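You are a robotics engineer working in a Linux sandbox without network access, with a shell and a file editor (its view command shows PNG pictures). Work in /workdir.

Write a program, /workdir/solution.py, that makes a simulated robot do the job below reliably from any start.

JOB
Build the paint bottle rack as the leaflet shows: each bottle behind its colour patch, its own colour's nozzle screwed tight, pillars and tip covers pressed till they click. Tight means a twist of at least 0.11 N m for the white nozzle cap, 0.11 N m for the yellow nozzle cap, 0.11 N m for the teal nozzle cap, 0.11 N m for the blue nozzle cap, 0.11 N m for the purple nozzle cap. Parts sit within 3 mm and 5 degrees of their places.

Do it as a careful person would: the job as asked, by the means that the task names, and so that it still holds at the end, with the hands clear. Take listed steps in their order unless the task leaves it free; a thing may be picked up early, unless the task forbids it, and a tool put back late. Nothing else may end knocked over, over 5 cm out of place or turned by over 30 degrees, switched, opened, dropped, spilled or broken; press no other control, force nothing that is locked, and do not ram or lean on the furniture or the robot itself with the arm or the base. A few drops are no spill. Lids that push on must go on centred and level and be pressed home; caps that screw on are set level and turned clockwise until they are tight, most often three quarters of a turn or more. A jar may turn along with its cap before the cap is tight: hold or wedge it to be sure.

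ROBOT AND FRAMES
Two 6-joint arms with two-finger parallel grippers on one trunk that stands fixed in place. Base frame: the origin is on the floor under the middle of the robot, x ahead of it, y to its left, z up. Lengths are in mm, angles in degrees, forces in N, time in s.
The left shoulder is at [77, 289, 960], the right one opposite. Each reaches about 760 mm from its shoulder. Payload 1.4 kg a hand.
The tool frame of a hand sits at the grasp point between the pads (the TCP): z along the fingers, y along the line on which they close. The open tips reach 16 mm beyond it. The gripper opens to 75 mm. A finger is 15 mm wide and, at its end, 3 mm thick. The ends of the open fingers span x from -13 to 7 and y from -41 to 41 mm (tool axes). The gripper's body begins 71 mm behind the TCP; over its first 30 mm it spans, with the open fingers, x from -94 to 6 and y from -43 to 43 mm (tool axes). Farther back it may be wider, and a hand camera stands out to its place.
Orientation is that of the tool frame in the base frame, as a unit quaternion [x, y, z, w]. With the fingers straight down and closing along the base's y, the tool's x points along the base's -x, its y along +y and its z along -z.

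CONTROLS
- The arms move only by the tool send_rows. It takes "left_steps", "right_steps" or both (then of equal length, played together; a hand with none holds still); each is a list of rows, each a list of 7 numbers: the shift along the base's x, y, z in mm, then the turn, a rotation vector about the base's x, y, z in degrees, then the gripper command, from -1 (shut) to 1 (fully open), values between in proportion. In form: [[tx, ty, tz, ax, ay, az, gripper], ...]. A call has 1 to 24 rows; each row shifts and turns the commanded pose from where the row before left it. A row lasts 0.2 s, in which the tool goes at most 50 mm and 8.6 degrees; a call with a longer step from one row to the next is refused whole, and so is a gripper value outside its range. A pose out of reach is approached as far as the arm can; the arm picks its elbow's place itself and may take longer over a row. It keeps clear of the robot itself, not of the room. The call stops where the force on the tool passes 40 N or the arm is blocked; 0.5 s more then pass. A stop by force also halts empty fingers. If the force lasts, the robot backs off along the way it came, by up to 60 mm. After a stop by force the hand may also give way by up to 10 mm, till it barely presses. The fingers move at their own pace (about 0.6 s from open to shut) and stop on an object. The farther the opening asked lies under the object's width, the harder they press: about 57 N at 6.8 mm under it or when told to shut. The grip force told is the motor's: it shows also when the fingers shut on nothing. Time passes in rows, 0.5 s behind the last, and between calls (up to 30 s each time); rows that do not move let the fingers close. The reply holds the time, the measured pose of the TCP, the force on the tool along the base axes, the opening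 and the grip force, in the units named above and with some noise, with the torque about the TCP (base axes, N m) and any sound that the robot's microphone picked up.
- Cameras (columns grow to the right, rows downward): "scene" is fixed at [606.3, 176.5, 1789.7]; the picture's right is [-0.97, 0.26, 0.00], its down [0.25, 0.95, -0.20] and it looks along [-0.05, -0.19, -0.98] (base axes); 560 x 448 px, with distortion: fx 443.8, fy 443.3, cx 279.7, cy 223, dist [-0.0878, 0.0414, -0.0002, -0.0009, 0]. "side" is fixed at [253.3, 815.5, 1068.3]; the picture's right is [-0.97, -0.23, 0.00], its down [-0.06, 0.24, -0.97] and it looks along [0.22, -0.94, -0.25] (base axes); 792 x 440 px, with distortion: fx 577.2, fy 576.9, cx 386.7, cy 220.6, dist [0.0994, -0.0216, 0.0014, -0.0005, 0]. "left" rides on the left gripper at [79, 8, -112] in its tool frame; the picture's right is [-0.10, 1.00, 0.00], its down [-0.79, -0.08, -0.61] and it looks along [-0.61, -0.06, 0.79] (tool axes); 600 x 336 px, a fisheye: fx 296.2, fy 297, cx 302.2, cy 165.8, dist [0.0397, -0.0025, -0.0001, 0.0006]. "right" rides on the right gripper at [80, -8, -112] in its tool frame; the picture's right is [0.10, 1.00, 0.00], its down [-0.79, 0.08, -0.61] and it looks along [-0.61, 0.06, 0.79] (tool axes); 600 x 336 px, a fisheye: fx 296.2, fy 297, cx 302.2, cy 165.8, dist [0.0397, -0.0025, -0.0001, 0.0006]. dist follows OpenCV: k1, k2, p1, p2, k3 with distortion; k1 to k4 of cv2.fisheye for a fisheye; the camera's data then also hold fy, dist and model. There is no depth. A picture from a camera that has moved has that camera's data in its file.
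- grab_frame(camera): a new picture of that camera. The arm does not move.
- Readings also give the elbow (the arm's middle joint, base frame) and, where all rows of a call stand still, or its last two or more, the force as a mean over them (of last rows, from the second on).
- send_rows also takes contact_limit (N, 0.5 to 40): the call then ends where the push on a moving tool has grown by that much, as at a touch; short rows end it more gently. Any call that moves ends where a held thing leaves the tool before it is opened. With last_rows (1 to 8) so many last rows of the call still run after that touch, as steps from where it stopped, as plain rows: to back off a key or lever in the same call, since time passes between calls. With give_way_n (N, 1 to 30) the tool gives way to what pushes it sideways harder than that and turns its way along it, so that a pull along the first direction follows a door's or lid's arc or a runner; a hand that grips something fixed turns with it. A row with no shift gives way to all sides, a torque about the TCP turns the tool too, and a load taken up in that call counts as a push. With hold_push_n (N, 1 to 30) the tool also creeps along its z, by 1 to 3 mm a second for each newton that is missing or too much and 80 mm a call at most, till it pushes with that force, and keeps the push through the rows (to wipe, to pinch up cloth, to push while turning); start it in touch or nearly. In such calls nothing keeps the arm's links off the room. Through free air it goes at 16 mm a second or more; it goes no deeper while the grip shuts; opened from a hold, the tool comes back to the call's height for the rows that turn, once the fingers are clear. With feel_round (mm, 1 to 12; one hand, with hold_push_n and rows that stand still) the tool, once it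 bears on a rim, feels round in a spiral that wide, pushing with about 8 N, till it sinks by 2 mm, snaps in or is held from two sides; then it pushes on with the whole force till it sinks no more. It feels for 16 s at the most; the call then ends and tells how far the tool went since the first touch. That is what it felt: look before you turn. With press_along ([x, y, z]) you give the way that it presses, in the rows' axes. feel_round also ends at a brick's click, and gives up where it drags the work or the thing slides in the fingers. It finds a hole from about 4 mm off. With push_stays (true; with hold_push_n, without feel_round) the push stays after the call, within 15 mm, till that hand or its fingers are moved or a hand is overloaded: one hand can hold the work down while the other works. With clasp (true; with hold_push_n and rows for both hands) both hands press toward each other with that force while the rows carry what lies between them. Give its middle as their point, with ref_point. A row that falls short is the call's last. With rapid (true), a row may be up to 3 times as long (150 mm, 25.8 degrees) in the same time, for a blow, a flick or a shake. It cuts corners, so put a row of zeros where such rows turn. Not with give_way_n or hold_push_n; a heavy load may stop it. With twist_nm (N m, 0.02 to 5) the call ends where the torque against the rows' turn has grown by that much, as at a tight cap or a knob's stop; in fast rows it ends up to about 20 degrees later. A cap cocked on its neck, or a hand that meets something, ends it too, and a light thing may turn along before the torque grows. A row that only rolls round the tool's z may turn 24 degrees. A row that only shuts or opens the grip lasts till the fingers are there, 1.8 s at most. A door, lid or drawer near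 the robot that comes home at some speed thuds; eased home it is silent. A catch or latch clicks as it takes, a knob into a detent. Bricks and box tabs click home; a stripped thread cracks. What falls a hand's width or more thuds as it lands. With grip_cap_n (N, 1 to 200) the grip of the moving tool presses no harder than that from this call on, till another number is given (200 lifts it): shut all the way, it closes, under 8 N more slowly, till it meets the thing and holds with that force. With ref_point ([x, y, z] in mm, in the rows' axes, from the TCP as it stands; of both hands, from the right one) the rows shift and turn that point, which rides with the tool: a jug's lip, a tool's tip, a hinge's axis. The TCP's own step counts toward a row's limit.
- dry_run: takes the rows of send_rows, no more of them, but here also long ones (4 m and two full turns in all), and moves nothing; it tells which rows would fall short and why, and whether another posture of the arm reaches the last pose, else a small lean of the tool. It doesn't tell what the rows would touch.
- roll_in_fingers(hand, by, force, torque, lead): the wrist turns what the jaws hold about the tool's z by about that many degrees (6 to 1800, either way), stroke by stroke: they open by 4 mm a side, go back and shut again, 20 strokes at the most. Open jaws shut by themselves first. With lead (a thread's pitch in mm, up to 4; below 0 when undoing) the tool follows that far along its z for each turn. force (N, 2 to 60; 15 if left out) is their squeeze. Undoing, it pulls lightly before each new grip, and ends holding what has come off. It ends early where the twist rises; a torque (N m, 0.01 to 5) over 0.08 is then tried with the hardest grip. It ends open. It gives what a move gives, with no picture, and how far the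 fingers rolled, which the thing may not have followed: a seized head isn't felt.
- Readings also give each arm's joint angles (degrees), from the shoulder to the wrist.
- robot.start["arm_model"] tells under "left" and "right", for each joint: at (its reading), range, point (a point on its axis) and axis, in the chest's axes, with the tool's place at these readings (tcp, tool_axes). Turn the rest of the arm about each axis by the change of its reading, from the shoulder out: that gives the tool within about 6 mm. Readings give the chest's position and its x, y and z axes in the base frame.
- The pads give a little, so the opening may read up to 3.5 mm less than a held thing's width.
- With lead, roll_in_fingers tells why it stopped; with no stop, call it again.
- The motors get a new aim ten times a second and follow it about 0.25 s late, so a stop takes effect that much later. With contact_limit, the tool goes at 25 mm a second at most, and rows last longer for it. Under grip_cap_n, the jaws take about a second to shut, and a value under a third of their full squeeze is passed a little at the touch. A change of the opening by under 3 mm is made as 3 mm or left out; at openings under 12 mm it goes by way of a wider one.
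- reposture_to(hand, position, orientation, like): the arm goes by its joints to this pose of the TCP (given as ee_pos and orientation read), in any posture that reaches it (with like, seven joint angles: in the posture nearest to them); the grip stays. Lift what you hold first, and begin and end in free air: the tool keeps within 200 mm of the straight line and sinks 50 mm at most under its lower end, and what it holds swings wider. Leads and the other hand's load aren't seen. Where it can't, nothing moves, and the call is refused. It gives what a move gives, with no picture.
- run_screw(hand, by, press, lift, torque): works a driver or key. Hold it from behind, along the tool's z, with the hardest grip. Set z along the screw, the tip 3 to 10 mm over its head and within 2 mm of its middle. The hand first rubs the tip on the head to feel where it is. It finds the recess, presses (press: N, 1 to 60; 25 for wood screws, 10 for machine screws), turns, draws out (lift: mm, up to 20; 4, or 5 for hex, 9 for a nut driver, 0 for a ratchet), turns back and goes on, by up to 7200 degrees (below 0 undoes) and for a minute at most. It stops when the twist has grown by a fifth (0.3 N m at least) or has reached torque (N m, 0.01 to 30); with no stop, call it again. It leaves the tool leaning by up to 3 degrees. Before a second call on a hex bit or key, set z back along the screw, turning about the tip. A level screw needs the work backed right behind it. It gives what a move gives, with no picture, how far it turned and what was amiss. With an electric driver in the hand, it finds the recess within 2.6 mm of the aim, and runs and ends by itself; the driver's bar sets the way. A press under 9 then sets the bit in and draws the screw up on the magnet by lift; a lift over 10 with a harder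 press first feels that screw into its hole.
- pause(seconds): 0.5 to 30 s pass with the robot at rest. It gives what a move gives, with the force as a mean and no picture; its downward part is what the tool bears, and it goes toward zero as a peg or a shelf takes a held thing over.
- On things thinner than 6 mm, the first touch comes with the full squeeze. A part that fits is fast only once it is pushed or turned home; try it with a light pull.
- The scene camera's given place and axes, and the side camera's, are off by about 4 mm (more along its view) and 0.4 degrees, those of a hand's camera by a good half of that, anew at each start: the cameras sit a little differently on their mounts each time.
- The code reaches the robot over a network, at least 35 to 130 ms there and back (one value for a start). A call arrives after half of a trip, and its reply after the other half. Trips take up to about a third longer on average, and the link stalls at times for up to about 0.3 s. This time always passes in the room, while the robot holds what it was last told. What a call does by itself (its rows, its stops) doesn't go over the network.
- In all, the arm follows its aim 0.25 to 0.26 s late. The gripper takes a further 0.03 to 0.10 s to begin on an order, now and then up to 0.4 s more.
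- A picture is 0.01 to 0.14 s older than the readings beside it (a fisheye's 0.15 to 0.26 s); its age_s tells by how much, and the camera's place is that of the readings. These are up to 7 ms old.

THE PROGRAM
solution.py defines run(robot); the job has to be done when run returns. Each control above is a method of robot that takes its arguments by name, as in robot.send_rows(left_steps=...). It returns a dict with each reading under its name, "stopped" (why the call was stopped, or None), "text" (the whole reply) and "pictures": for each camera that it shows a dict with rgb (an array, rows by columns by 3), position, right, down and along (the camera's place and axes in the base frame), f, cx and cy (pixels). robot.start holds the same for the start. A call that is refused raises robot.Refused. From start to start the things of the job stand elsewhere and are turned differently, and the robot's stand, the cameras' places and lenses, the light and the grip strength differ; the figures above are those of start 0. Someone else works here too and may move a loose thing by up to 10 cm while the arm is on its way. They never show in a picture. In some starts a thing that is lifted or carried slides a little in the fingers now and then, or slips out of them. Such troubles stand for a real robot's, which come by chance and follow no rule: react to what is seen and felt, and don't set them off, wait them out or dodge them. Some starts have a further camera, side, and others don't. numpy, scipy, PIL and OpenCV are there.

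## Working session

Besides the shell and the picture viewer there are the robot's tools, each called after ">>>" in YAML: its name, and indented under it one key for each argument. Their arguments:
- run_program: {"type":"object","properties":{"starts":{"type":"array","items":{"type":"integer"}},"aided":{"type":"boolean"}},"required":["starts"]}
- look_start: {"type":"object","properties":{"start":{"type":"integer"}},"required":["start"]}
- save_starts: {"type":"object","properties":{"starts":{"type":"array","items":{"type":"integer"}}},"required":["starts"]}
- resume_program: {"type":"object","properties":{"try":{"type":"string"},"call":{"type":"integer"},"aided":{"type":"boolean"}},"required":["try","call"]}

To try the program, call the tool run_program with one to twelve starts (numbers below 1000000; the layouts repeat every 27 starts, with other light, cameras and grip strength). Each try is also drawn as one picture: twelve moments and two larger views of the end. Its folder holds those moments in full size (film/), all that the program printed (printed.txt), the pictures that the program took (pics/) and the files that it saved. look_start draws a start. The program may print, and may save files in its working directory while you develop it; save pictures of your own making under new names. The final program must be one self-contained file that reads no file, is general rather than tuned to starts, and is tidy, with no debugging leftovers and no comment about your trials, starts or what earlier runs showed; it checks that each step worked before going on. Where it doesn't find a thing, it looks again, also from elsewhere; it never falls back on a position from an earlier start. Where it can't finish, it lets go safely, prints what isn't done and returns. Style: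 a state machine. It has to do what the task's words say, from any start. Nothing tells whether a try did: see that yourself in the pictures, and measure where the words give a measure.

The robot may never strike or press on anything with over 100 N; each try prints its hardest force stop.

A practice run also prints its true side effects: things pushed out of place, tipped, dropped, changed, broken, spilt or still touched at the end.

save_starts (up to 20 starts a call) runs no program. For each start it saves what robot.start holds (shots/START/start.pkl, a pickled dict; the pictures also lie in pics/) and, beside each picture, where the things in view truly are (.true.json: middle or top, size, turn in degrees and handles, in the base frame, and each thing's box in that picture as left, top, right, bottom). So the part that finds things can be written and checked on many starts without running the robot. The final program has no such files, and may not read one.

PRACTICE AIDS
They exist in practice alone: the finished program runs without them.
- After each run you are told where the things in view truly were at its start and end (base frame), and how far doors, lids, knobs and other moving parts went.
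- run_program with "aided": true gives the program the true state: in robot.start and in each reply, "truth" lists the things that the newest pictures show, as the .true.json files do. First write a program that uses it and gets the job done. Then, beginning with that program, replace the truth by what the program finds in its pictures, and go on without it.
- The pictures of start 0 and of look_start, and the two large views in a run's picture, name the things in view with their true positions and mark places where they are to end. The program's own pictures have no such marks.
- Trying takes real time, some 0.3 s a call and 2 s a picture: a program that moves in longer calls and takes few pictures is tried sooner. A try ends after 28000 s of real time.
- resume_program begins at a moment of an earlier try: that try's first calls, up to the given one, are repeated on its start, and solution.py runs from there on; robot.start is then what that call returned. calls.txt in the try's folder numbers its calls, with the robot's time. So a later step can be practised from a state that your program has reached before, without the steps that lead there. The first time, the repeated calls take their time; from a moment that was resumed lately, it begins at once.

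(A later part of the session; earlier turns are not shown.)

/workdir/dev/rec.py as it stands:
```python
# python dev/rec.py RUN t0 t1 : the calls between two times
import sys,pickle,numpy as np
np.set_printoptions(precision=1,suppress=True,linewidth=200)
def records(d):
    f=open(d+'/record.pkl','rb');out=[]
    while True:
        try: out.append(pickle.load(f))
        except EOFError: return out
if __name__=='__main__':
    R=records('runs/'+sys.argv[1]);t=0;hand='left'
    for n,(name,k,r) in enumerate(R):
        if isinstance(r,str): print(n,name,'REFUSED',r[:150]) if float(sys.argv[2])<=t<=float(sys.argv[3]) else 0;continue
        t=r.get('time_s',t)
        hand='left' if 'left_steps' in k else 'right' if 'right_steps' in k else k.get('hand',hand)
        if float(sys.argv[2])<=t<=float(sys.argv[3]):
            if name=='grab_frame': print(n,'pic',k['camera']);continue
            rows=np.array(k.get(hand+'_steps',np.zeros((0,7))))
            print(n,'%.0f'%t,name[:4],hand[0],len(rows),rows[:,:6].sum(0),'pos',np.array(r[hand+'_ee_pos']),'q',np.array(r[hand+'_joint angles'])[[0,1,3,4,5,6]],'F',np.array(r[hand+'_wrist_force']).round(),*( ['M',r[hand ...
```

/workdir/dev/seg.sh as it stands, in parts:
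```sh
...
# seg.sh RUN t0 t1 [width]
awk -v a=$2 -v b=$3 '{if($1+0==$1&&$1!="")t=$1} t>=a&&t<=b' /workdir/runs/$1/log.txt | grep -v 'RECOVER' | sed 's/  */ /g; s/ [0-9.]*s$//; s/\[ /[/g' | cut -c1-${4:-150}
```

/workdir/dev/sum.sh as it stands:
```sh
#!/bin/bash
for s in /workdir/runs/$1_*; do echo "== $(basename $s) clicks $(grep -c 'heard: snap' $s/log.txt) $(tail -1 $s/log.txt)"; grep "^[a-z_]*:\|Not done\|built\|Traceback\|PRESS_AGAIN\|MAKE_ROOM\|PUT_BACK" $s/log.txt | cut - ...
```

>>> run_program:
  starts: [168,174,176,185,184,189]

```text
start 168: the program ran to its end; ended at 2416 s after 1705 calls; force stops 0; side effects: none; picture: runs/041_start168/film.png
truly, at the start (base frame, mm): rack deck middle [331.0, -68.0, 738.0], turned -90.0 degrees; white square bottle middle [332.0, 201.0, 774.0], turned 125.0 degrees; yellow square bottle middle [450.0, 213.0, 774.0], turned -104.0 degrees; teal square bottle middle [335.0, 276.0, 774.0], turned -73.0 degrees; blue square bottle middle [542.0, 212.0, 774.0], turned -104.0 degrees; purple square bottle middle [479.0, 303.0, 774.0], turned -110.0 degrees; rack pillar middle [401.0, 67.0, 747.0], turned -59.0 degrees; rack pillar middle [439.0, -23.0, 729.0], turned -28.0 degrees; rack pillar middle [397.0, -74.0, 747.0], turned -102.0 degrees; rack pillar middle [430.0, -154.0, 729.0], turned 178.0 degrees; white nozzle cap middle [683.0, -323.0, 735.0], turned -155.0 degrees; white tip cover middle [498.0, -358.0, 729.0], turned -126.0 degrees; yellow nozzle cap middle [423.0, -255.0, 735.0], turned 5.0 degrees; yellow tip cover middle [549.0, -237.0, 727.0], turned -23.0 degrees; teal nozzle cap middle [355.0, -385.0, 735.0], turned 75.0 degrees; teal tip cover middle [377.0, -335.0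, 729.0], turned -79.0 degrees
truly, at the end (base frame, mm): rack deck middle [540.0, -29.0, 788.0], turned -90.0 degrees; white square bottle middle [540.0, 91.0, 796.0], turned 90.0 degrees; yellow square bottle middle [540.0, 31.0, 796.0], turned -90.0 degrees; teal square bottle middle [539.0, -30.0, 796.0], turned -90.0 degrees; blue square bottle middle [540.0, -90.0, 796.0], turned -89.0 degrees; purple square bottle middle [539.0, -149.0, 796.0], turned 179.0 degrees; rack pillar middle [558.0, 131.0, 769.0], turned -34.0 degrees; rack pillar middle [522.0, 131.0, 769.0], turned -170.0 degrees; rack pillar middle [558.0, -191.0, 769.0], turned -117.0 degrees; rack pillar middle [522.0, -191.0, 769.0], turned 50.0 degrees; white nozzle cap middle [540.0, 91.0, 859.0], turned -3.0 degrees; white tip cover middle [540.0, 91.0, 877.0], turned 23.0 degrees; yellow nozzle cap middle [540.0, 30.0, 859.0], turned -10.0 degrees; yellow tip cover middle [540.0, 30.0, 877.0], turned 171.0 degrees; teal nozzle cap middle [539.0, -30.0, 859.0], turned 29.0 degrees; teal tip cover middle [539.0, -30.0, 877.0], turned -49.0 degrees

start 174: the program ran to its end; ended at 2216 s after 1494 calls; force stops 0; side effects: none; picture: runs/041_start174/film.png
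truly, at the start (base frame, mm): rack deck middle [288.0, -42.0, 738.0], turned -92.0 degrees; white square bottle middle [303.0, 186.0, 774.0], turned -79.0 degrees; yellow square bottle middle [370.0, 192.0, 774.0], turned 116.0 degrees; teal square bottle middle [287.0, 262.0, 774.0], turned -111.0 degrees; blue square bottle middle [481.0, 209.0, 774.0], turned -70.0 degrees; purple square bottle middle [383.0, 296.0, 774.0], turned 28.0 degrees; rack pillar middle [373.0, 122.0, 729.0], turned 0.0 degrees; rack pillar middle [391.0, 66.0, 747.0], turned -86.0 degrees; rack pillar middle [389.0, -36.0, 729.0], turned 66.0 degrees; rack pillar middle [368.0, -238.0, 729.0], turned 31.0 degrees; white nozzle cap middle [605.0, -355.0, 735.0], turned 67.0 degrees; white tip cover middle [387.0, -288.0, 727.0], turned -29.0 degrees; yellow nozzle cap middle [393.0, -162.0, 735.0], turned -34.0 degrees; yellow tip cover middle [571.0, -289.0, 729.0], turned -64.0 degrees; teal nozzle cap middle [273.0, -361.0, 735.0], turned 26.0 degrees; teal tip cover middle [435.0, -280.0, 729.0], turned -100.0 degrees
truly, at the end (base frame, mm): rack deck middle [489.0, -29.0, 788.0], turned -90.0 degrees; white square bottle middle [489.0, 90.0, 796.0], turned 0.0 degrees; yellow square bottle middle [489.0, 30.0, 796.0], turned 90.0 degrees; teal square bottle middle [489.0, -30.0, 796.0], turned -180.0 degrees; blue square bottle middle [490.0, -90.0, 796.0], turned -90.0 degrees; purple square bottle middle [489.0, -149.0, 796.0], turned 0.0 degrees; rack pillar middle [472.0, -191.0, 769.0], turned 179.0 degrees; rack pillar middle [508.0, 131.0, 769.0], turned -116.0 degrees; rack pillar middle [472.0, 131.0, 769.0], turned -117.0 degrees; rack pillar middle [508.0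, -191.0, 769.0], turned 170.0 degrees; white nozzle cap middle [489.0, 90.0, 859.0], turned 56.0 degrees; white tip cover middle [489.0, 90.0, 877.0], turned -135.0 degrees; yellow nozzle cap middle [489.0, 30.0, 859.0], turned 56.0 degrees; yellow tip cover middle [489.0, 30.0, 877.0], turned -25.0 degrees; teal nozzle cap middle [489.0, -30.0, 859.0], turned 28.0 degrees; teal tip cover middle [489.0, -30.0, 877.0], turned -66.0 degrees

start 176: the program ran to its end; ended at 2742 s after 1832 calls; force stops 0; side effects: none; picture: runs/041_start176/film.png
truly, at the start (base frame, mm): rack deck middle [386.0, -96.0, 738.0], turned -86.0 degrees; white square bottle middle [393.0, 168.0, 774.0], turned -98.0 degrees; yellow square bottle middle [471.0, 192.0, 774.0], turned -77.0 degrees; teal square bottle middle [380.0, 234.0, 774.0], turned -71.0 degrees; blue square bottle middle [554.0, 188.0, 774.0], turned -99.0 degrees; purple square bottle middle [510.0, 266.0, 774.0], turned -70.0 degrees; rack pillar middle [484.0, 50.0, 729.0], turned 27.0 degrees; rack pillar middle [473.0, -25.0, 729.0], turned -107.0 degrees; rack pillar middle [475.0, -105.0, 729.0], turned 174.0 degrees; rack pillar middle [496.0, -226.0, 747.0], turned -106.0 degrees; white nozzle cap middle [387.0, -323.0, 735.0], turned 99.0 degrees; white tip cover middle [641.0, -389.0, 729.0], turned -60.0 degrees; yellow nozzle cap middle [445.0, -333.0, 735.0], turned 78.0 degrees; yellow tip cover middle [588.0, -292.0, 727.0], turned -4.0 degrees; teal nozzle cap middle [457.0, -428.0, 735.0], turned -142.0 degrees; teal tip cover middle [517.0, -433.0, 729.0], turned -80.0 degrees
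truly, at the end (base frame, mm): rack deck middle [589.0, -79.0, 788.0], turned -90.0 degrees; white square bottle middle [590.0, 41.0, 796.0], turned -90.0 degrees; yellow square bottle middle [589.0, -19.0, 796.0], turned -90.0 degrees; teal square bottle middle [590.0, -80.0, 796.0], turned -90.0 degrees; blue square bottle middle [590.0, -140.0, 796.0], turned -180.0 degrees; purple square bottle middle [590.0, -200.0, 796.0], turned -180.0 degrees; rack pillar middle [571.0, 81.0, 769.0], turned -21.0 degrees; rack pillar middle [572.0, -241.0, 769.0], turned -72.0 degrees; rack pillar middle [608.0, -241.0, 769.0], turned -98.0 degrees; rack pillar middle [607.0, 81.0, 769.0], turned -46.0 degrees; white nozzle cap middle [590.0, 41.0, 859.0], turned 42.0 degrees; white tip cover middle [590.0, 41.0, 877.0], turned 0.0 degrees; yellow nozzle cap middle [589.0, -19.0, 859.0], turned 27.0 degrees; yellow tip cover middle [589.0, -19.0, 877.0], turned 172.0 degrees; teal nozzle cap middle [590.0, -80.0, 859.0], turned 19.0 degrees; teal tip cover middle [590.0, -80.0, 877.0], turned -46.0 degrees

start 185: the program ran to its end; ended at 2516 s after 1686 calls; force stops 0; side effects: none; picture: runs/041_start185/film.png
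truly, at the start (base frame, mm): rack deck middle [385.0, 58.0, 738.0], turned -84.0 degrees; white square bottle middle [377.0, 316.0, 774.0], turned -66.0 degrees; yellow square bottle middle [481.0, 271.0, 774.0], turned -48.0 degrees; teal square bottle middle [373.0, 394.0, 774.0], turned -82.0 degrees; blue square bottle middle [670.0, 338.0, 774.0], turned -64.0 degrees; purple square bottle middle [568.0, 391.0, 774.0], turned 42.0 degrees; rack pillar middle [471.0, 157.0, 747.0], turned -108.0 degrees; rack pillar middle [485.0, 36.0, 747.0], turned -73.0 degrees; rack pillar middle [488.0, 90.0, 729.0], turned -150.0 degrees; rack pillar middle [474.0, -111.0, 747.0], turned -80.0 degrees; white nozzle cap middle [607.0, -169.0, 735.0], turned -80.0 degrees; white tip cover middle [663.0, -238.0, 729.0], turned -86.0 degrees; yellow nozzle cap middle [501.0, -172.0, 735.0], turned 33.0 degrees; yellow tip cover middle [733.0, -229.0, 729.0], turned -94.0 degrees; teal nozzle cap middle [785.0, -234.0, 735.0], turned -83.0 degrees; teal tip cover middle [430.0, -186.0, 727.0], turned -156.0 degrees
truly, at the end (base frame, mm): rack deck middle [589.0, 71.0, 788.0], turned -90.0 degrees; white square bottle middle [590.0, 191.0, 796.0], turned -90.0 degrees; yellow square bottle middle [590.0, 131.0, 796.0], turned -90.0 degrees; teal square bottle middle [589.0, 71.0, 796.0], turned -90.0 degrees; blue square bottle middle [590.0, 11.0, 796.0], turned -90.0 degrees; purple square bottle middle [590.0, -50.0, 796.0], turned 0.0 degrees; rack pillar middle [572.0, 231.0, 769.0], turned -94.0 degrees; rack pillar middle [608.0, 231.0, 769.0], turned -28.0 degrees; rack pillar middle [572.0, -91.0, 769.0], turned 172.0 degrees; rack pillar middle [608.0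, -91.0, 769.0], turned -90.0 degrees; white nozzle cap middle [590.0, 191.0, 859.0], turned -58.0 degrees; white tip cover middle [590.0, 191.0, 877.0], turned 23.0 degrees; yellow nozzle cap middle [590.0, 131.0, 859.0], turned -29.0 degrees; yellow tip cover middle [590.0, 131.0, 877.0], turned -4.0 degrees; teal nozzle cap middle [589.0, 71.0, 859.0], turned 20.0 degrees; teal tip cover middle [589.0, 71.0, 877.0], turned -161.0 degrees

start 184: the program ran to its end; ended at 2814 s after 1864 calls; force stops 0; side effects: none; picture: runs/041_start184/film.png
truly, at the start (base frame, mm): rack deck middle [442.0, -85.0, 738.0], turned -88.0 degrees; white square bottle middle [409.0, 161.0, 774.0], turned -87.0 degrees; yellow square bottle middle [531.0, 155.0, 774.0], turned -59.0 degrees; teal square bottle middle [407.0, 224.0, 774.0], turned -89.0 degrees; blue square bottle middle [614.0, 189.0, 774.0], turned -59.0 degrees; purple square bottle middle [491.0, 235.0, 774.0], turned -96.0 degrees; rack pillar middle [537.0, 67.0, 729.0], turned 9.0 degrees; rack pillar middle [531.0, -27.0, 729.0], turned -51.0 degrees; rack pillar middle [533.0, -153.0, 729.0], turned -128.0 degrees; rack pillar middle [533.0, -233.0, 729.0], turned -32.0 degrees; white nozzle cap middle [749.0, -377.0, 735.0], turned -43.0 degrees; white tip cover middle [497.0, -294.0, 729.0], turned -115.0 degrees; yellow nozzle cap middle [408.0, -421.0, 735.0], turned -175.0 degrees; yellow tip cover middle [583.0, -420.0, 729.0], turned -105.0 degrees; teal nozzle cap middle [562.0, -310.0, 735.0], turned -46.0 degrees; teal tip cover middle [491.0, -425.0, 729.0], turned -72.0 degrees
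truly, at the end (base frame, mm): rack deck middle [639.0, -80.0, 788.0], turned -90.0 degrees; white square bottle middle [639.0, 40.0, 796.0], turned -92.0 degrees; yellow square bottle middle [640.0, -21.0, 796.0], turned -90.0 degrees; teal square bottle middle [640.0, -81.0, 796.0], turned -180.0 degrees; blue square bottle middle [640.0, -140.0, 796.0], turned 180.0 degrees; purple square bottle middle [639.0, -199.0, 796.0], turned 180.0 degrees; rack pillar middle [622.0, -241.0, 769.0], turned -171.0 degrees; rack pillar middle [621.0, 81.0, 769.0], turned -151.0 degrees; rack pillar middle [658.0, -241.0, 769.0], turned -172.0 degrees; rack pillar middle [657.0, 81.0, 769.0], turned -173.0 degrees; white nozzle cap middle [639.0, 40.0, 859.0], turned -45.0 degrees; white tip cover middle [639.0, 40.0, 877.0], turned -84.0 degrees; yellow nozzle cap middle [640.0, -21.0, 859.0], turned -49.0 degrees; yellow tip cover middle [640.0, -21.0, 877.0], turned -65.0 degrees; teal nozzle cap middle [640.0, -81.0, 859.0], turned -20.0 degrees; teal tip cover middle [640.0, -81.0, 877.0], turned -39.0 degrees

start 189: the program ran to its end; ended at 2608 s after 1785 calls; force stops 1, the hardest at 40 N; side effects: none; picture: runs/041_start189/film.png
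truly, at the start (base frame, mm): rack deck middle [399.0, -4.0, 738.0], turned -87.0 degrees; white square bottle middle [389.0, 232.0, 774.0], turned -173.0 degrees; yellow square bottle middle [498.0, 246.0, 774.0], turned -83.0 degrees; teal square bottle middle [382.0, 304.0, 774.0], turned -69.0 degrees; blue square bottle middle [617.0, 240.0, 774.0], turned -90.0 degrees; purple square bottle middle [457.0, 319.0, 774.0], turned -175.0 degrees; rack pillar middle [499.0, 143.0, 747.0], turned -108.0 degrees; rack pillar middle [470.0, 59.0, 747.0], turned -108.0 degrees; rack pillar middle [483.0, -65.0, 729.0], turned 173.0 degrees; rack pillar middle [480.0, -162.0, 729.0], turned -154.0 degrees; white nozzle cap middle [371.0, -273.0, 735.0], turned -102.0 degrees; white tip cover middle [637.0, -320.0, 729.0], turned -123.0 degrees; yellow nozzle cap middle [777.0, -222.0, 735.0], turned -168.0 degrees; yellow tip cover middle [648.0, -258.0, 729.0], turned -108.0 degrees; teal nozzle cap middle [695.0, -210.0, 735.0], turned 81.0 degrees; teal tip cover middle [467.0, -232.0, 729.0], turned -112.0 degrees
truly, at the end (base frame, mm): rack deck middle [590.0, 19.0, 788.0], turned -90.0 degrees; white square bottle middle [590.0, 141.0, 796.0], turned -180.0 degrees; yellow square bottle middle [590.0, 80.0, 796.0], turned -90.0 degrees; teal square bottle middle [591.0, 19.0, 796.0], turned -90.0 degrees; blue square bottle middle [589.0, -40.0, 796.0], turned -90.0 degrees; purple square bottle middle [589.0, -100.0, 796.0], turned -179.0 degrees; rack pillar middle [572.0, 181.0, 769.0], turned -119.0 degrees; rack pillar middle [608.0, 181.0, 769.0], turned -78.0 degrees; rack pillar middle [572.0, -141.0, 769.0], turned -116.0 degrees; rack pillar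 middle [608.0, -141.0, 769.0], turned -84.0 degrees; white nozzle cap middle [590.0, 141.0, 859.0], turned 43.0 degrees; white tip cover middle [590.0, 141.0, 877.0], turned -92.0 degrees; yellow nozzle cap middle [590.0, 80.0, 859.0], turned -40.0 degrees; yellow tip cover middle [590.0, 80.0, 877.0], turned -87.0 degrees; teal nozzle cap middle [591.0, 19.0, 859.0], turned -15.0 degrees; teal tip cover middle [591.0, 19.0, 877.0], turned -97.0 degrees
```

```bash
cd /workdir; dev/sum.sh 041; grep -n "stopped in" runs/041_*/log.txt | grep -v "torque grew" | cut -c1-190
```

```text
== 041_start168 clicks 9  2416 END cpu 314
take: the pillar is not as it was
take: the deck has slipped from the fingers
take: the purple cover is not as it was
take: the white cover is not as it was
The rack is built.
== 041_start174 clicks 9  2216 END cpu 256
take: the white cover is not as it was
The rack is built.
== 041_start176 clicks 9  2742 END cpu 303
take: the yellow cover is not as it was
The rack is built.
== 041_start184 clicks 9  2814 END cpu 296
The rack is built.
== 041_start185 clicks 9  2516 END cpu 274
take: the blue cover is not as it was
The rack is built.
== 041_start189 clicks 9  2608 END cpu 297
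take: the pillar is not as it was
take: the pillar is not as it was
take: the pillar is not as it was
take: the pillar is not as it was
screw: stopped in row 21 (left hand): the arm was blocked (hand on something outside); the commanded pose is now the measured one
take: the purple cover is not as it was
The rack is built.
runs/041_start168/log.txt:215:  496    read ['stopped in row 7 (right hand): the held thing left the tool; the commanded pose is now the measured one']
runs/041_start189/log.txt:711: 1825    read ['stopped in row 21 (left hand): the arm was blocked (hand on something outside); the commanded pose is now the measured one']
runs/041_start189/log.txt:715:screw: stopped in row 21 (left hand): the arm was blocked (hand on something outside); the commanded pose is now the measured one
```

```bash
cd /workdir && sed -n 690,750p runs/041_start189/log.txt | grep -v RECOVER | sed 's/  */ /g; s/ [0-9.]*s$//; s/\[ /[/g' | cut -c1-140;  python dev/rec.py 041_start189 1810 1840 | cut -c1-200 | head -30
```

```text
 1766 see_load off [-0.8 2. 2. ]
 1768 press 2 [-1.3 1.9 1.7] F[-2.3 1.7 3.4]
 1770 press 4 [-0.8 1.6 1.4] F[-2.1 1.6 5.8]
 1772 press 7 [-1. 0.6 1.6] F[-0.3 0. 8.1]
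 1774 set_opening 39 -> 39.2 0.0N
 1777 CHECK teal cap cpu 238 
 1777 #186 seen 13 tbot:32/43 [-0.8 0.6 0.1] tcap:61/87 [0.3 -0.3 1.7]
 1777 sits True [0.4 -0.4 1.6] tilt 1.1
 1777 SCREW teal cap cpu 238 ck1209
 1777 stroke_plan left 52 35.0..-65.0
 1781 #187 seen 11 tbot:29/47 [0. 0.2 0.1] tcap:74/86 [-0.3 0.3 0.2]
 1788 #188 seen 7 tbot:? L63/94 ybot:L71/93 tcap:46/74 [1.5 -0.7 -0.4] wcap:L58/84
 1797 line_up [-0.8 0.1 1.4 1. 0.7 -0. ]
 1798 set_opening 0 -> 29.9 21.8N
 1804 set_opening 42 -> 41.8 0.0N
 1804 stroke 99 False z 101.1 yaw 0.2
 1811 #189 seen 10 pbot:L24/38 bbot:L21/28 tbot:L72/92 [0.5 -2.6 0.6] tcap:53/65 [-0.2 -0. 0.1]
 1813 line_up [0.2 -1.1 1.9 1.2 0.5 -0.2]
 1814 set_opening 0 -> 30.2 21.4N
 1820 set_opening 42 -> 42.1 0.0N
 1820 stroke 99 False z 100.4 yaw 0.0
 1825 read ['stopped in row 21 (left hand): the arm was blocked (hand on something outside); the commanded pose is now the measured one']
 1827 read ['stopped (left hand): the force on the tool passed its limit at 40 N (the readings are from after the stop); the commanded pose 
 1830 resync left
 1830 TROUBLE at rows:415 < drive:434 < follow:476 < stroke:2166 < screw:2196 < screw:2367
screw: stopped in row 21 (left hand): the arm was blocked (hand on something outside); the commanded pose is now the measured one
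 1832 CHECK teal cap cpu 239 
 1832 #190 seen 9 tbot:49/60 [-1.4 -0.1 0.5] tcap:63/85 [0.6 0.3 -0.6]
 1832 sits True [0. -0.1 -0.2] tilt 0.1
 1832 SCREW teal cap cpu 239 ck1241
 1832 stroke_plan left 52 30.0..-70.0
 1839 #191 seen 9 bbot:L47/61 tbot:? L27/50 pcap:L68/87 tcap:L60/79 [0.4 5. 0.8] wcov:L31/32
 1845 #192 seen 6 tbot:? L61/86 pil:L37/40 tcap:55/75 [-0.2 -0. -0.3] wcap:L51/72
 1848 line_up [1.2 -0.7 1.1 -0.1 -0.5 0.4]
 1849 set_opening 0 -> 30.2 19.7N
 1855 set_opening 42 -> 42.1 0.2N
 1855 stroke 99 False z 99.8 yaw -0.6
 1862 #193 seen 10 tbot:61/83 [-1.4 -0.7 0.8] pil:L37/40 tcap:68/85 [0.7 0.7 -0.6]
 1864 line_up [-0.5 -0.3 -2. 0.1 -0.8 0.3]
 1865 set_opening 0 -> 30.2 22.0N
 1872 set_opening 42 -> 42.1 0.1N
 1872 stroke 99 False z 98.7 yaw -1.7
 1879 #194 seen 10 tbot:52/74 [-0.6 0.4 0.8] tcap:60/84 [0.8 0.5 -0.9]
 1883 line_up [0.6 0.1 1.5 -0.1 -0.6 0.1]
 1884 set_opening 0 -> 30.2 19.3N
 1892 set_opening 42 -> 42.1 0.1N
 1892 stroke 99 False z 97.6 yaw -1.8
 1898 #195 seen 10 tbot:50/74 [0.2 0.3 0.7] tcap:72/85 [0.9 0.5 -0.7]
 1900 line_up [-0.8 1.2 -1.1 0.3 -0.1 0.2]
 1902 set_opening 0 -> 29.9 22.0N
 1907 read ['stopped in row 14 (left hand): the torque grew by the amount asked; the commanded pose is now the measured one']
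 1910 resync left
 1911 set_opening 42 -> 42.1 0.0N
 1911 stroke 76 True z 96.6 yaw -1.8
 1915 #196 seen 12 bas:23/23 [-0.8 -0.1 -0.5] tbot:? L40/74 tcap:63/85 [0.7 1.4 -0.3]
 1925 line_up [-0.4 0.1 0.7 -0.7 -0.2 -0.4]
 1926 set_opening 0 -> 30.2 20.3N
 1928 read ['stopped in row 4 (left hand): the torque grew by the amount asked; the commanded pose is now the measured one']
 1930 resync left
 1931 set_opening 42 -> 41.4 0.0N
1229 1811 paus l 0 [0. 0. 0. 0. 0. 0.] pos [583.5   5.2 873.2] q [ 39.1  69.1  30.4  55.4 139.9  66.9] F [-7.  8. -0.] 
1230 pic left
1231 1813 send l 6 [ 6.  -8.6 10.  -3.5 -1.2 -0.8] pos [584.8   0.9 869.6] q [ 39.   69.2  30.8  54.2 138.6  66.8] F [-2.  3. -1.] 
1232 1814 send l 1 [0. 0. 0. 0. 0. 0.] pos [585.8   0.  865.2] q [ 39.   69.6  30.9  53.6 138.4  66.7] F [ 8. -8.  0.] 
1233 1819 send l 17 [  1.1  15.8  -3.9  13.7  -5.8 -99.4] pos [584.7  14.8 868.5] q [ 21.9  47.5  77.    7.5  58.5 -28.3] F [-10.   3.  -1.] 
1234 1820 send l 1 [0. 0. 0. 0. 0. 0.] pos [585.4  12.4 872.5] q [ 21.8  47.7  76.2   7.9  57.4 -28.6] F [-8.  2. -1.] 
1235 1825 send l 21 [ -9.9  -7.1 -19.1  -7.8   7.8 100.2] pos [602.2  -9.9 906.5] q [ 39.5  71.9  20.6  55.3 142.1  68.1] F [-4.  3.  3.] stopped in row 21 (left hand): the arm was blocked
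1236 1827 paus l 0 [0. 0. 0. 0. 0. 0.] pos [585.5   2.9 858.1] q [ 39.6  73.4  25.8  56.8 142.   68.1] F [-6.  6. -1.] stopped (left hand): the force on the tool passed 
1237 1828 paus l 0 [0. 0. 0. 0. 0. 0.] pos [587.4   1.2 860.2] q [ 39.6  74.2  24.   57.3 142.   68.1] F [ 6. -5.  0.] 
1238 1829 paus l 0 [0. 0. 0. 0. 0. 0.] pos [587.4   1.3 860.2] q [ 39.6  74.2  24.   57.3 142.   68.1] F [ 6. -5. -1.] 
1239 1830 repo l 0 [0. 0. 0. 0. 0. 0.] pos [586.5   2.3 856.3] q [ 39.6  73.4  26.4  56.  142.   68.1] F [-5.  5. -1.] 
1240 1832 send l 9 [ 4.  -3.3 39.8 -2.6 -3.1 -0.1] pos [588.4  -0.4 887.5] q [ 39.7  70.3  26.2  56.5 142.1  68.1] F [ 7. -6.  0.] 
1241 pic left
1242 1836 send l 14 [ -8.5   9.6  -7.5   5.3  -0.5 -56.9] pos [581.2   7.3 899.1] q [31.2 39.8 86.1 -2.2 98.9  8.1] F [ 0. -1.  2.] 
1243 1837 repo l 0 [0. 0. 0. 0. 0. 0.] pos [581.9   6.8 899.7] q [31.2 39.8 86.2 -2.5 98.9  8.1] F [-2.  1.  3.] 
1244 1838 paus l 0 [0. 0. 0. 0. 0. 0.] pos [581.9   6.9 899.6] q [31.2 39.8 86.2 -2.5 98.9  8.1] F [-1.  0.  1.] 
1245 1839 paus l 0 [0. 0. 0. 0. 0. 0.] pos [581.9   6.9 899.5] q [31.2 39.8 86.2 -2.5 98.9  8.1] F [-2.  0.  1.] 
1246 pic left
```

```bash
cd /workdir && ls dev/src && wc -l dev/src/* && grep -n "def stroke_plan" -A75 dev/src/h_plans.py
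```

```text
a_geometry.py
aa_belief.py
b_kinematics.py
c_arm.py
d_shapes.py
e_parts.py
f_sight.py
g_kinds.py
gg_table.py
h_plans.py
j_hands.py
k_fitting.py
m_job.py
   118 dev/src/a_geometry.py
    70 dev/src/aa_belief.py
   160 dev/src/b_kinematics.py
   224 dev/src/c_arm.py
   100 dev/src/d_shapes.py
   204 dev/src/e_parts.py
   239 dev/src/f_sight.py
    88 dev/src/g_kinds.py
   246 dev/src/gg_table.py
   306 dev/src/h_plans.py
   247 dev/src/j_hands.py
   186 dev/src/k_fitting.py
   185 dev/src/m_job.py
  2373 total
285:def stroke_plan(arms, cap, solids):
286-    """The arm, the lean and the azimuths of the longest free clockwise stroke round a cap."""
287-    best, azimuths = (0, None, None, None), np.arange(110.0, -111, -5)
288-    for arm, lean in itertools.product(arms, (52, 45, 58, 38, 65)):
289-        tools = stroke_tools(cap, azimuths, lean)
290-        q = arm.model.joints(tools)
291-        free = (freedom(q) > 5) & (abs(q[:, 4] - 90) < 60) & (clearance(arm.hand, q, tools, STROKE_OPENING, solids) > 12)
292-        runs = np.split(azimuths, np.nonzero(~free)[0])
293-        longest = max([runs[0]] + [run[1:] for run in runs[1:]], key=len)
294-        spare = max(len(longest) - 21, 0)
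295-        longest = longest[spare // 2:][:21]
296-        worth = len(longest) + 0.1 * spare - 0.15 * abs(lean - 52)
297-        if worth > best[0]:
298-            best = worth, arm, lean, longest
299-    if best[0] < 4:
300-        raise Trouble(f"no room to turn the {cap}")
301-    return best[1:]
302-
303-
304-def stroke_tools(cap, azimuths, lean):
305-    R = hand_rotation(azimuths, lean)
306-    return Pose(cap.pose(9 * UP) + 5.5 * about(2, azimuths)[..., 0] - R @ TIP, R)
```

```bash
cd /workdir && cat dev/src/b_kinematics.py dev/src/c_arm.py
```

```text
# ---- Kinematics of the arms ----

SIDE = {"left": 1.0, "right": -1.0}
JOINT_RANGE = np.array([[-148, 173], [-88, 118], [21, 175], [-88, 88], [2, 178], [-118, 118]], float)
LINKS = np.array([[20, 0, 0], [0, 0, 264], [245, 0, 60], [74, 0, 0], [0, 0, 0], [166.3, 0, -44]], float)
LINK_MASS = np.array([0, 1.4, 1.0, 0.45, 0.4, 0.7])
LINK_CENTRE = np.array([[0, 0, 0], [0, 0, 132], [122, 0, 30], [37, 0, 0], [30, 0, 0], [90, 0, 0]], float)
FLANGE = np.array([[0, 0, 1], [0, 1, 0], [-1, 0, 0]], float)
STIFFNESS = np.array([1.4, 1.4, 1.4, 0.175, 0.175, 0.175])  # N m a degree
FRICTION = np.array([0.23, 1.2, 0.65, 0.6, 0.55, 0.55])  # degrees by which a command has to lead a joint to move it
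GEAR_PLAY = 0.16
SHOULDER = np.eye(6)[1]


def hand_rotation(azimuth, lean):
    """Fingers leaning from straight down toward the azimuth, the camera on the lower side."""
    return about(2, azimuth) @ about(1, 90 - lean) @ FLANGE


def shoulder(hand):
    return np.array([60.0, 300.0 * SIDE[hand], 960.0])


def chain(hand, q):
    """Origins, frames and axes of the six joints and the tool's place, for any array of joint vectors."""
    s = SIDE[hand]
    q = np.asarray(q, float)
    p = np.broadcast_to(shoulder(hand), q.shape[:-1] + (3,))
    R = np.eye(3)
    origins, frames, axes = [], [], []
    for j, (axis, sign, zero) in enumerate(((2, -s, 0), (1, 1, 0), (1, 1, 90), (1, 1, 0), (2, s, 90), (0, -s, 0))):
        R = R @ about(axis, sign * (q[..., j] - zero))
        origins.append(p)
        frames.append(R)
        axes.append(sign * R[..., axis])
        p = p + R @ LINKS[j]
    return np.stack(origins, -2), np.stack(frames, -3), np.stack(axes, -2), p, R @ FLANGE


def forward(hand, q):
    return Pose(*chain(hand, q)[3:])


def jacobian(hand, q, point=None):
    """Shift (mm) and turn (degrees) at the point for one degree of each joint."""
    origins, _, axes, tcp, _ = chain(hand, q)
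    arms = (tcp if point is None else point) - origins
    return np.vstack([np.cross(axes, arms).T * np.pi / 180, axes.T])


def gravity_torque(hand, q):
    origins, frames, axes, _, _ = chain(hand, q)
    centres = origins + np.einsum("...jab,jb->...ja", frames, LINK_CENTRE)
    mass = LINK_MASS[::-1].cumsum()[::-1]
    moment = np.flip(np.flip(centres * LINK_MASS[:, None], -2).cumsum(-2), -2) - origins * mass[:, None]
    return (axes * np.cross(moment, -0.00981 * UP)).sum(-1)


def inverse(hand, pose):
    """Joint angles for any array of tool poses; the elbow reads below its range where the arm is too short."""
    s = SIDE[hand]
    wrist = pose.p - 44 * pose.R[..., 0] - 166.3 * pose.R[..., 2] - shoulder(hand)
    azimuth = heading(wrist)
    local = about(2, -azimuth) @ pose.R
    yaw = np.degrees(np.arcsin(np.clip(local[..., 1, 2], -1, 1)))
    pitch = wrap(np.degrees(np.arctan2(-local[..., 2, 2], local[..., 0, 2])) - 90) + 90
    roll = np.degrees(np.arctan2(-local[..., 1, 0], local[..., 1, 1]))
    out = np.hypot(wrist[..., 0], wrist[..., 1]) - 20 - 74 * np.cos(np.radians(pitch))
    up = wrist[..., 2] + 74 * np.sin(np.radians(pitch))
    upper, fore = 264.0, np.hypot(245, 60)
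    bend = np.arccos(np.clip((out * out + up * up - upper * upper - fore * fore) / (2 * upper * fore), -1, 1))
    q1 = np.degrees(np.arctan2(out, up) - np.arctan2(fore * np.sin(bend), upper + fore * np.cos(bend)))
    q2 = np.degrees(bend + np.arctan2(60, 245))
    return np.stack([-s * azimuth, q1, q2, pitch - q1 - q2 + 90, 90 + s * yaw, s * roll], -1)


def joint_margin(q):
    return np.minimum(q - JOINT_RANGE[:, 0], JOINT_RANGE[:, 1] - q).min(-1)


def freedom(q):
    """How far the arm is from its limits: degrees for the joints, millimetres of spare reach for the elbow."""
    spare = 515.5 - 516.2 * np.cos(np.radians(q[..., 2] - 13.8) / 2)
    return np.minimum(np.minimum(joint_margin(q), spare), 76 - abs(q[..., 4] - 90))


def read_joints(reply, hand):
    """Joint angles refined with the finer readings of the tool's pose."""
    q = np.array(reply[hand + "_joint angles"], float)[[0, 1, 3, 4, 5, 6]]
    tool = forward(hand, q)
    R = Rotation.from_quat(reply[hand + "_orientation"]).as_matrix()
    miss = np.r_[reply[hand + "_ee_pos"] - tool.p, turn_of(R @ tool.R.T)]
    A = np.vstack([jacobian(hand, q), 1.5 * np.eye(6)])
    return q + np.linalg.lstsq(A, np.r_[miss, np.zeros(6)], rcond=None)[0]


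class ArmModel(Frame):
    """The tool's true frame for given joint readings, and the camera that rides on it.

    Each joint has an error of its zero, a give under load, play in its gears, and a rest that drifts with the posture.
    """

    EXPECTED = np.array([[0] * 6, [0.06, 0.05, 0.045, 0.38, 0.5, 0.4], [0.14, 0.01, 0.01, 0.01, 0.02, 0.02], [0] * 6])
    SPREADS = np.array([[1, 3, 3, 3, 3, 3], [0.03, 0.02, 0.025, 0.1, 0.15, 0.15], [0.03, 0.02, 0.02, 0.02, 0.02, 0.02],
                        [0.08, 0.08, 0.08, 0.12, 0.12, 0.12]])
    FOOT_SPREADS = [12, 12, 12, 2, 2, 2]
    MOUNT_SPREADS = [1.2, 1.2, 2.5, 0.2, 0.2, 0.2]

    def __init__(self, belief, hand):
        s = SIDE[hand]
        self.hand, self.errors = hand, self.EXPECTED.copy()
        self.q, self.play, self.strain = np.zeros((3, 6))
        foot = Frame(belief, Pose(shoulder(hand)), None, self.FOOT_SPREADS)
        super().__init__(belief, Pose(), foot, self.SPREADS.ravel(), self.SPREADS.size)
        view = np.array([[-0.0975 * s, -0.7873, -0.6089], [0.9953, -0.077 * s, -0.0597 * s], [0, -0.6118, 0.791]])
        self.mount = Pose([79.5, 7.7 * s, -112.4], Rotation.from_matrix(view).as_matrix())
        self.camera = Frame(belief, self.mount, self, self.MOUNT_SPREADS)

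    def causes(self, q, strain):
        return np.stack(np.broadcast_arrays(1.0, gravity_torque(self.hand, q) - strain, self.play, 1.0), -2)

    def bend(self, q, strain=0.0):
        """True joint angles less their readings, when the motors push with this much torque beyond the arm's weight."""
        return (self.causes(q, strain) * self.errors).sum(-2)

    def from_foot(self, q, strain=0.0):
        return forward(self.hand, q + self.bend(q, strain)).shifted(-shoulder(self.hand))

    def tools(self, q):
        return self.parent.pose @ self.from_foot(q)

    def joints(self, pose):
        """Joint readings at which the tool truly has this pose."""
        bent = inverse(self.hand, (self.parent.pose.inv() @ pose).shifted(shoulder(self.hand)))
        return bent - self.bend(bent - self.errors[0])

    def lost_motion(self, way):
        """How far each motor has to turn the given way before its link follows."""
        return self.errors[2] * (way + abs(way) * self.play)

    def stand(self, q, strain, last_way=0.0):
        """Take new readings; the farther the joints went, the less is known of the drift."""
        went = abs(q - self.q)
        kept = np.exp(-np.linalg.norm(went) / 40 - np.minimum(went, 0.2))
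        drift, covariance = np.arange(self.slot.stop - 6, self.slot.stop), self.belief.covariance
        covariance[drift] *= kept[:, None]
        covariance[:, drift] *= kept
        covariance[drift, drift] += (1 - kept ** 2) * self.SPREADS[-1] ** 2
        self.errors[-1] *= kept
        self.play = np.where(last_way, -last_way, np.clip(self.play - (q - self.q) / GEAR_PLAY, -1, 1))
        self.q, self.strain = q, strain
        self.local = self.from_foot(q, strain)

    def motion(self):
        J = np.kron(np.eye(2), self.local.R.T) @ jacobian(self.hand, self.q + self.bend(self.q))
        return np.hstack([J * cause for cause in self.causes(self.q, self.strain)])

    def adjust(self, change):
        self.errors = self.errors + change.reshape(-1, 6)
        self.local = self.from_foot(self.q, self.strain)
# ---- Moving an arm ----

class Trouble(Exception):
    """A step did not work out; the state machine decides what to do next."""


class Missing(Trouble):
    """A part was looked for all over the table."""


class Arm:
    """Moves one arm along true poses, allowing for the friction in its soft joints."""

    def __init__(self, robot, belief, hand):
        self.robot, self.hand = robot, hand
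        self.model = ArmModel(belief, hand)
        self.command, self.bias = read_joints(robot.start, hand), np.zeros(6)
        self.weight = self.turned_since_anchor = 0.0
        self.asked_opening = self.held_width = 75.0
        self.has_clicked = False
        self.read(robot.start)

    @property
    def q(self):
        return self.model.q

    @property
    def pose(self):
        return self.model.pose

    @property
    def opening(self):
        return self.reply[self.hand + "_grip_width"]

    @property
    def grip(self):
        return float(np.clip(self.asked_opening / 37.5 - 1, -1, 1))

    @property
    def is_holding(self):
        return self.grip == -1 and self.opening > 0.5 * self.held_width

    @property
    def azimuth(self):
        return wrap(heading(self.pose.R[:, 1]) - 90)

    def read(self, reply):
        self.reply, q = reply, read_joints(reply, self.hand)
        self.model.stand(q, STIFFNESS * (self.command - q))
        self.has_clicked |= bool(re.search(r"heard:.*(snap|click)", reply["text"]))
        return reply

    def rows(self, rows, **options):
        """Send rows; tells whether a twist that was asked for ended them. Any other stop is a trouble."""
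        for i in range(0, len(rows), 24):
            reply = self.read(self.robot.send_rows(**{self.hand + "_steps": rows[i:i + 24]}, **options))
            stopped = reply["stopped"] or "out of reach" in reply["text"] and "out of reach"
            if stopped:
                self.resync()
                if "twist_nm" not in options or "torque" not in stopped:
                    raise Trouble(stopped)
                return True
        return False

    def still(self, count):
        return [[0.0] * 6 + [self.grip]] * count

    def drive(self, commands, rest=1, **options):
        """Send joint commands, one to a row, and then rest; a stretched arm swings for longer."""
        rows = []
        for q in np.clip(commands, JOINT_RANGE[:, 0] + 0.5, JOINT_RANGE[:, 1] - 0.5):
            for parts in itertools.count(1):
                poses = forward(self.hand, np.linspace(self.command, q, parts + 1))
                steps = np.array([poses[i].to(poses[i + 1]) for i in range(parts)])
                if (np.linalg.norm(steps.reshape(-1, 2, 3), axis=2) < [48, 8.4]).all():
                    break
            rows += [step + [self.grip] for step in steps.tolist()]
            self.turned_since_anchor += abs(q - self.command).max()
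            self.command = q
        return self.rows(rows + self.still(rest and rest + 4 * int(self.command[2] < 60)), **options)

    def anchor(self):
        """Give the command outright, since the small errors of many rows add up."""
        tool, self.turned_since_anchor = forward(self.hand, self.command), 0.0
        with contextlib.suppress(self.robot.Refused):
            self.read(self.robot.reposture_to(hand=self.hand, position=tool.p.tolist(), like=self.reply[self.hand + "_joint angles"],
                                              orientation=Rotation.from_matrix(tool.R).as_quat().tolist()))

    def resync(self):
        """Put the command where the arm stands."""
        self.settle()
        self.command = self.q
        self.anchor()

    def settle(self):
        for _ in range(6):
            before = self.q
            self.read(self.robot.pause(seconds=0.5))
            if abs(self.q - before).max() < 0.15:
                break

    def spring(self, q, force, point=(0, 0, 0)):
        """How far the command has to lie beyond the joints for a force at a point of the tool."""
        J = jacobian(self.hand, q, forward(self.hand, q)(point))
        return np.degrees(J[:3].T @ force) / 1000 / STIFFNESS

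    def aim(self, q, way):
        """The command that brings each joint to q from the given way; way 0 leaves it at rest."""
        return q + self.bias + way * FRICTION + self.model.lost_motion(way) + self.spring(q, self.weight * UP)

    def relax(self):
        self.drive([self.aim(self.q, 0)], rest=0)

    def follow(self, path, rest=1, is_free=True, **options):
        """Go along joint readings, one to a row. In free air, learn from how far the joints trail their command."""
        commands, anchor, way = [], self.q, np.zeros(6)
        went_far = np.ptp(np.vstack([self.q, path]), axis=0) > 0.8
        for q in path:
            moving = abs(q - anchor) > 0.12
            way, anchor = np.where(moving, np.sign(q - anchor), way), np.where(moving, q, anchor)
            commands.append(self.aim(q, way))
        if self.drive(commands, rest, **options):
            return True
        if is_free and rest and self.turned_since_anchor > 25:
            self.anchor()
            self.settle()
        self.model.stand(self.q, self.model.strain, way * went_far)
        if is_free and rest:
            excess = self.command - self.aim(self.q, way)
            self.bias = np.clip(self.bias + 0.2 * went_far * np.clip(excess, -0.6, 0.6), -0.6, 0.6)
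            if (abs(self.command - self.q) > FRICTION + 1.8).any():
                self.resync()
        return False

    def move(self, goal, step=25.0, **options):
        """Go along a straight line of the tool."""
        start = self.pose
        way = start.to(goal)
        count = 1 + int(max(np.linalg.norm(way[:3]) / step, np.linalg.norm(way[3:]) / 6))
        shares = np.outer(np.arange(1, count + 1) / count, way)
        path = self.model.joints(Pose(start.p + shares[:, :3], turn(shares[:, 3:]) @ start.R))
        if joint_margin(path[-1]) < 0.5:
            raise Trouble("out of reach")
        self.follow(path, **options)

    def rise(self, height):
        """Go straight up, and on with the shoulder alone where the arm is too short; friction alone may get a short rise stopped."""
        top = self.pose.shifted(height * UP)
        for is_last in (False, False, True):
            path = [self.q]
            for drop in np.arange(0, max(top.p[2] - self.pose.p[2], 1), 10)[::-1]:
                q, last = self.model.joints(top.shifted(-drop * UP)), path[-1]
                if freedom(q) < min(freedom(last), 5):
                    q = last + SHOULDER * (top.p[2] - drop - self.model.tools(last).p[2]) / jacobian(self.hand, last)[2, 1]
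                path.append(q)
            with contextlib.suppress(*[] if is_last else [Trouble]):
                self.follow(path[1:], rest=2)
                return

    def miss(self, held, goal):
        """How far a frame that rides with the tool is from the goal, and how each joint changes that."""
        nominal = forward(self.hand, self.q)
        J = jacobian(self.hand, self.q, nominal(held.p))
        return (self.pose @ held).to(goal), np.kron(np.eye(2), self.pose.R @ nominal.R.T) @ J

    def correction(self, held, goal, weights, gap, tolerance):
        """The turns of as few joints as may be, after which the shoulder alone can lower a held frame through the gap onto the goal."""
        miss, J = self.miss(held, goal)
        weights = np.r_[1, 1, 1, weights]
        A, b = J * weights[:, None], miss * weights
        for joints, allowed in (([1], tolerance), ([1, 3, 4, 5], 0.7 * tolerance), (range(6), np.inf)):
            need = np.zeros(6)
            need[joints] = np.linalg.solve(A[:, joints].T @ A[:, joints] + 0.02 * np.eye(len(joints)), A[:, joints].T @ b)
            if np.linalg.norm(A @ need - b) < allowed:
                break
        need[1] += gap / J[2, 1]
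        effect = np.linalg.norm(A - np.outer(A[:, 1], A[:, 1] @ A) / (A[:, 1] @ A[:, 1]), axis=0)
        effect[1] = 0.5 * tolerance * abs(J[2, 1]) / max(0.5 * gap, 2)
        return need * (abs(need) * effect > 0.5 * tolerance)

    def line_up(self, *target):
        """Inch the joints till no correction is needed."""
        extra, last = np.zeros(6), np.zeros(6)
        for _ in range(10):
            need = self.correction(*target)
            way = np.sign(need)
            if not way.any():
                break
            extra, before = np.where(way == last, extra, 0), self.q
            self.drive([self.aim(self.q + need + way * extra, way)])
            extra, last = np.where(way * (self.q - before) < 0.08, extra + 0.15, 0), way

    def dip(self, held, goal, beyond):
        """Move a held frame with the shoulder alone, to the goal's height and some way beyond."""
        miss, J = self.miss(held, goal)
        angles = np.linspace(0, (miss[2] - beyond) / J[2, 1], 2 + int(abs(miss[2] - beyond) / 3))[1:]
        self.drive([self.aim(self.q + angle * SHOULDER, np.sign(angle) * SHOULDER) for angle in angles])

    def lower(self, held, goal):
        """Bring a held frame to the goal's height with the shoulder alone."""
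        for attempt in range(5):
            if -1.2 < self.miss(held, goal)[0][2] < 2.2:
                break
            self.dip(held, goal, 0.6 * attempt - 0.6)

    def most_force(self, point):
        """The hardest push down on a point of the tool under which the wrist does not count as blocked."""
        return 21.0 / abs(self.spring(self.q, UP, point)[3])

    def press(self, goal, point, force):
        """Aim at the goal and push down on a point of the tool with this force, without leaning the hand."""
        q = self.model.joints(goal)
        push = 1.07 * self.spring(q, -force * UP, point)
        self.drive(np.linspace(self.command, self.aim(q, np.tanh(push) / 2) + push, 4)[1:], rest=2)

    def set_opening(self, width, force=200):
        self.asked_opening = width
        self.rows(self.still(1), grip_cap_n=force)

    def solids(self):
        origins = chain(self.hand, self.q)[0]
        links = [Solid(Pose((a + b) / 2, swing(UP, b - a)), [50, 50, np.linalg.norm(b - a) / 2 + 40], True)
                 for a, b in (origins[1:3], origins[2:4])]
        return links + [box(-94, 100, -50, 50, -240, 16).at(self.pose)]
```

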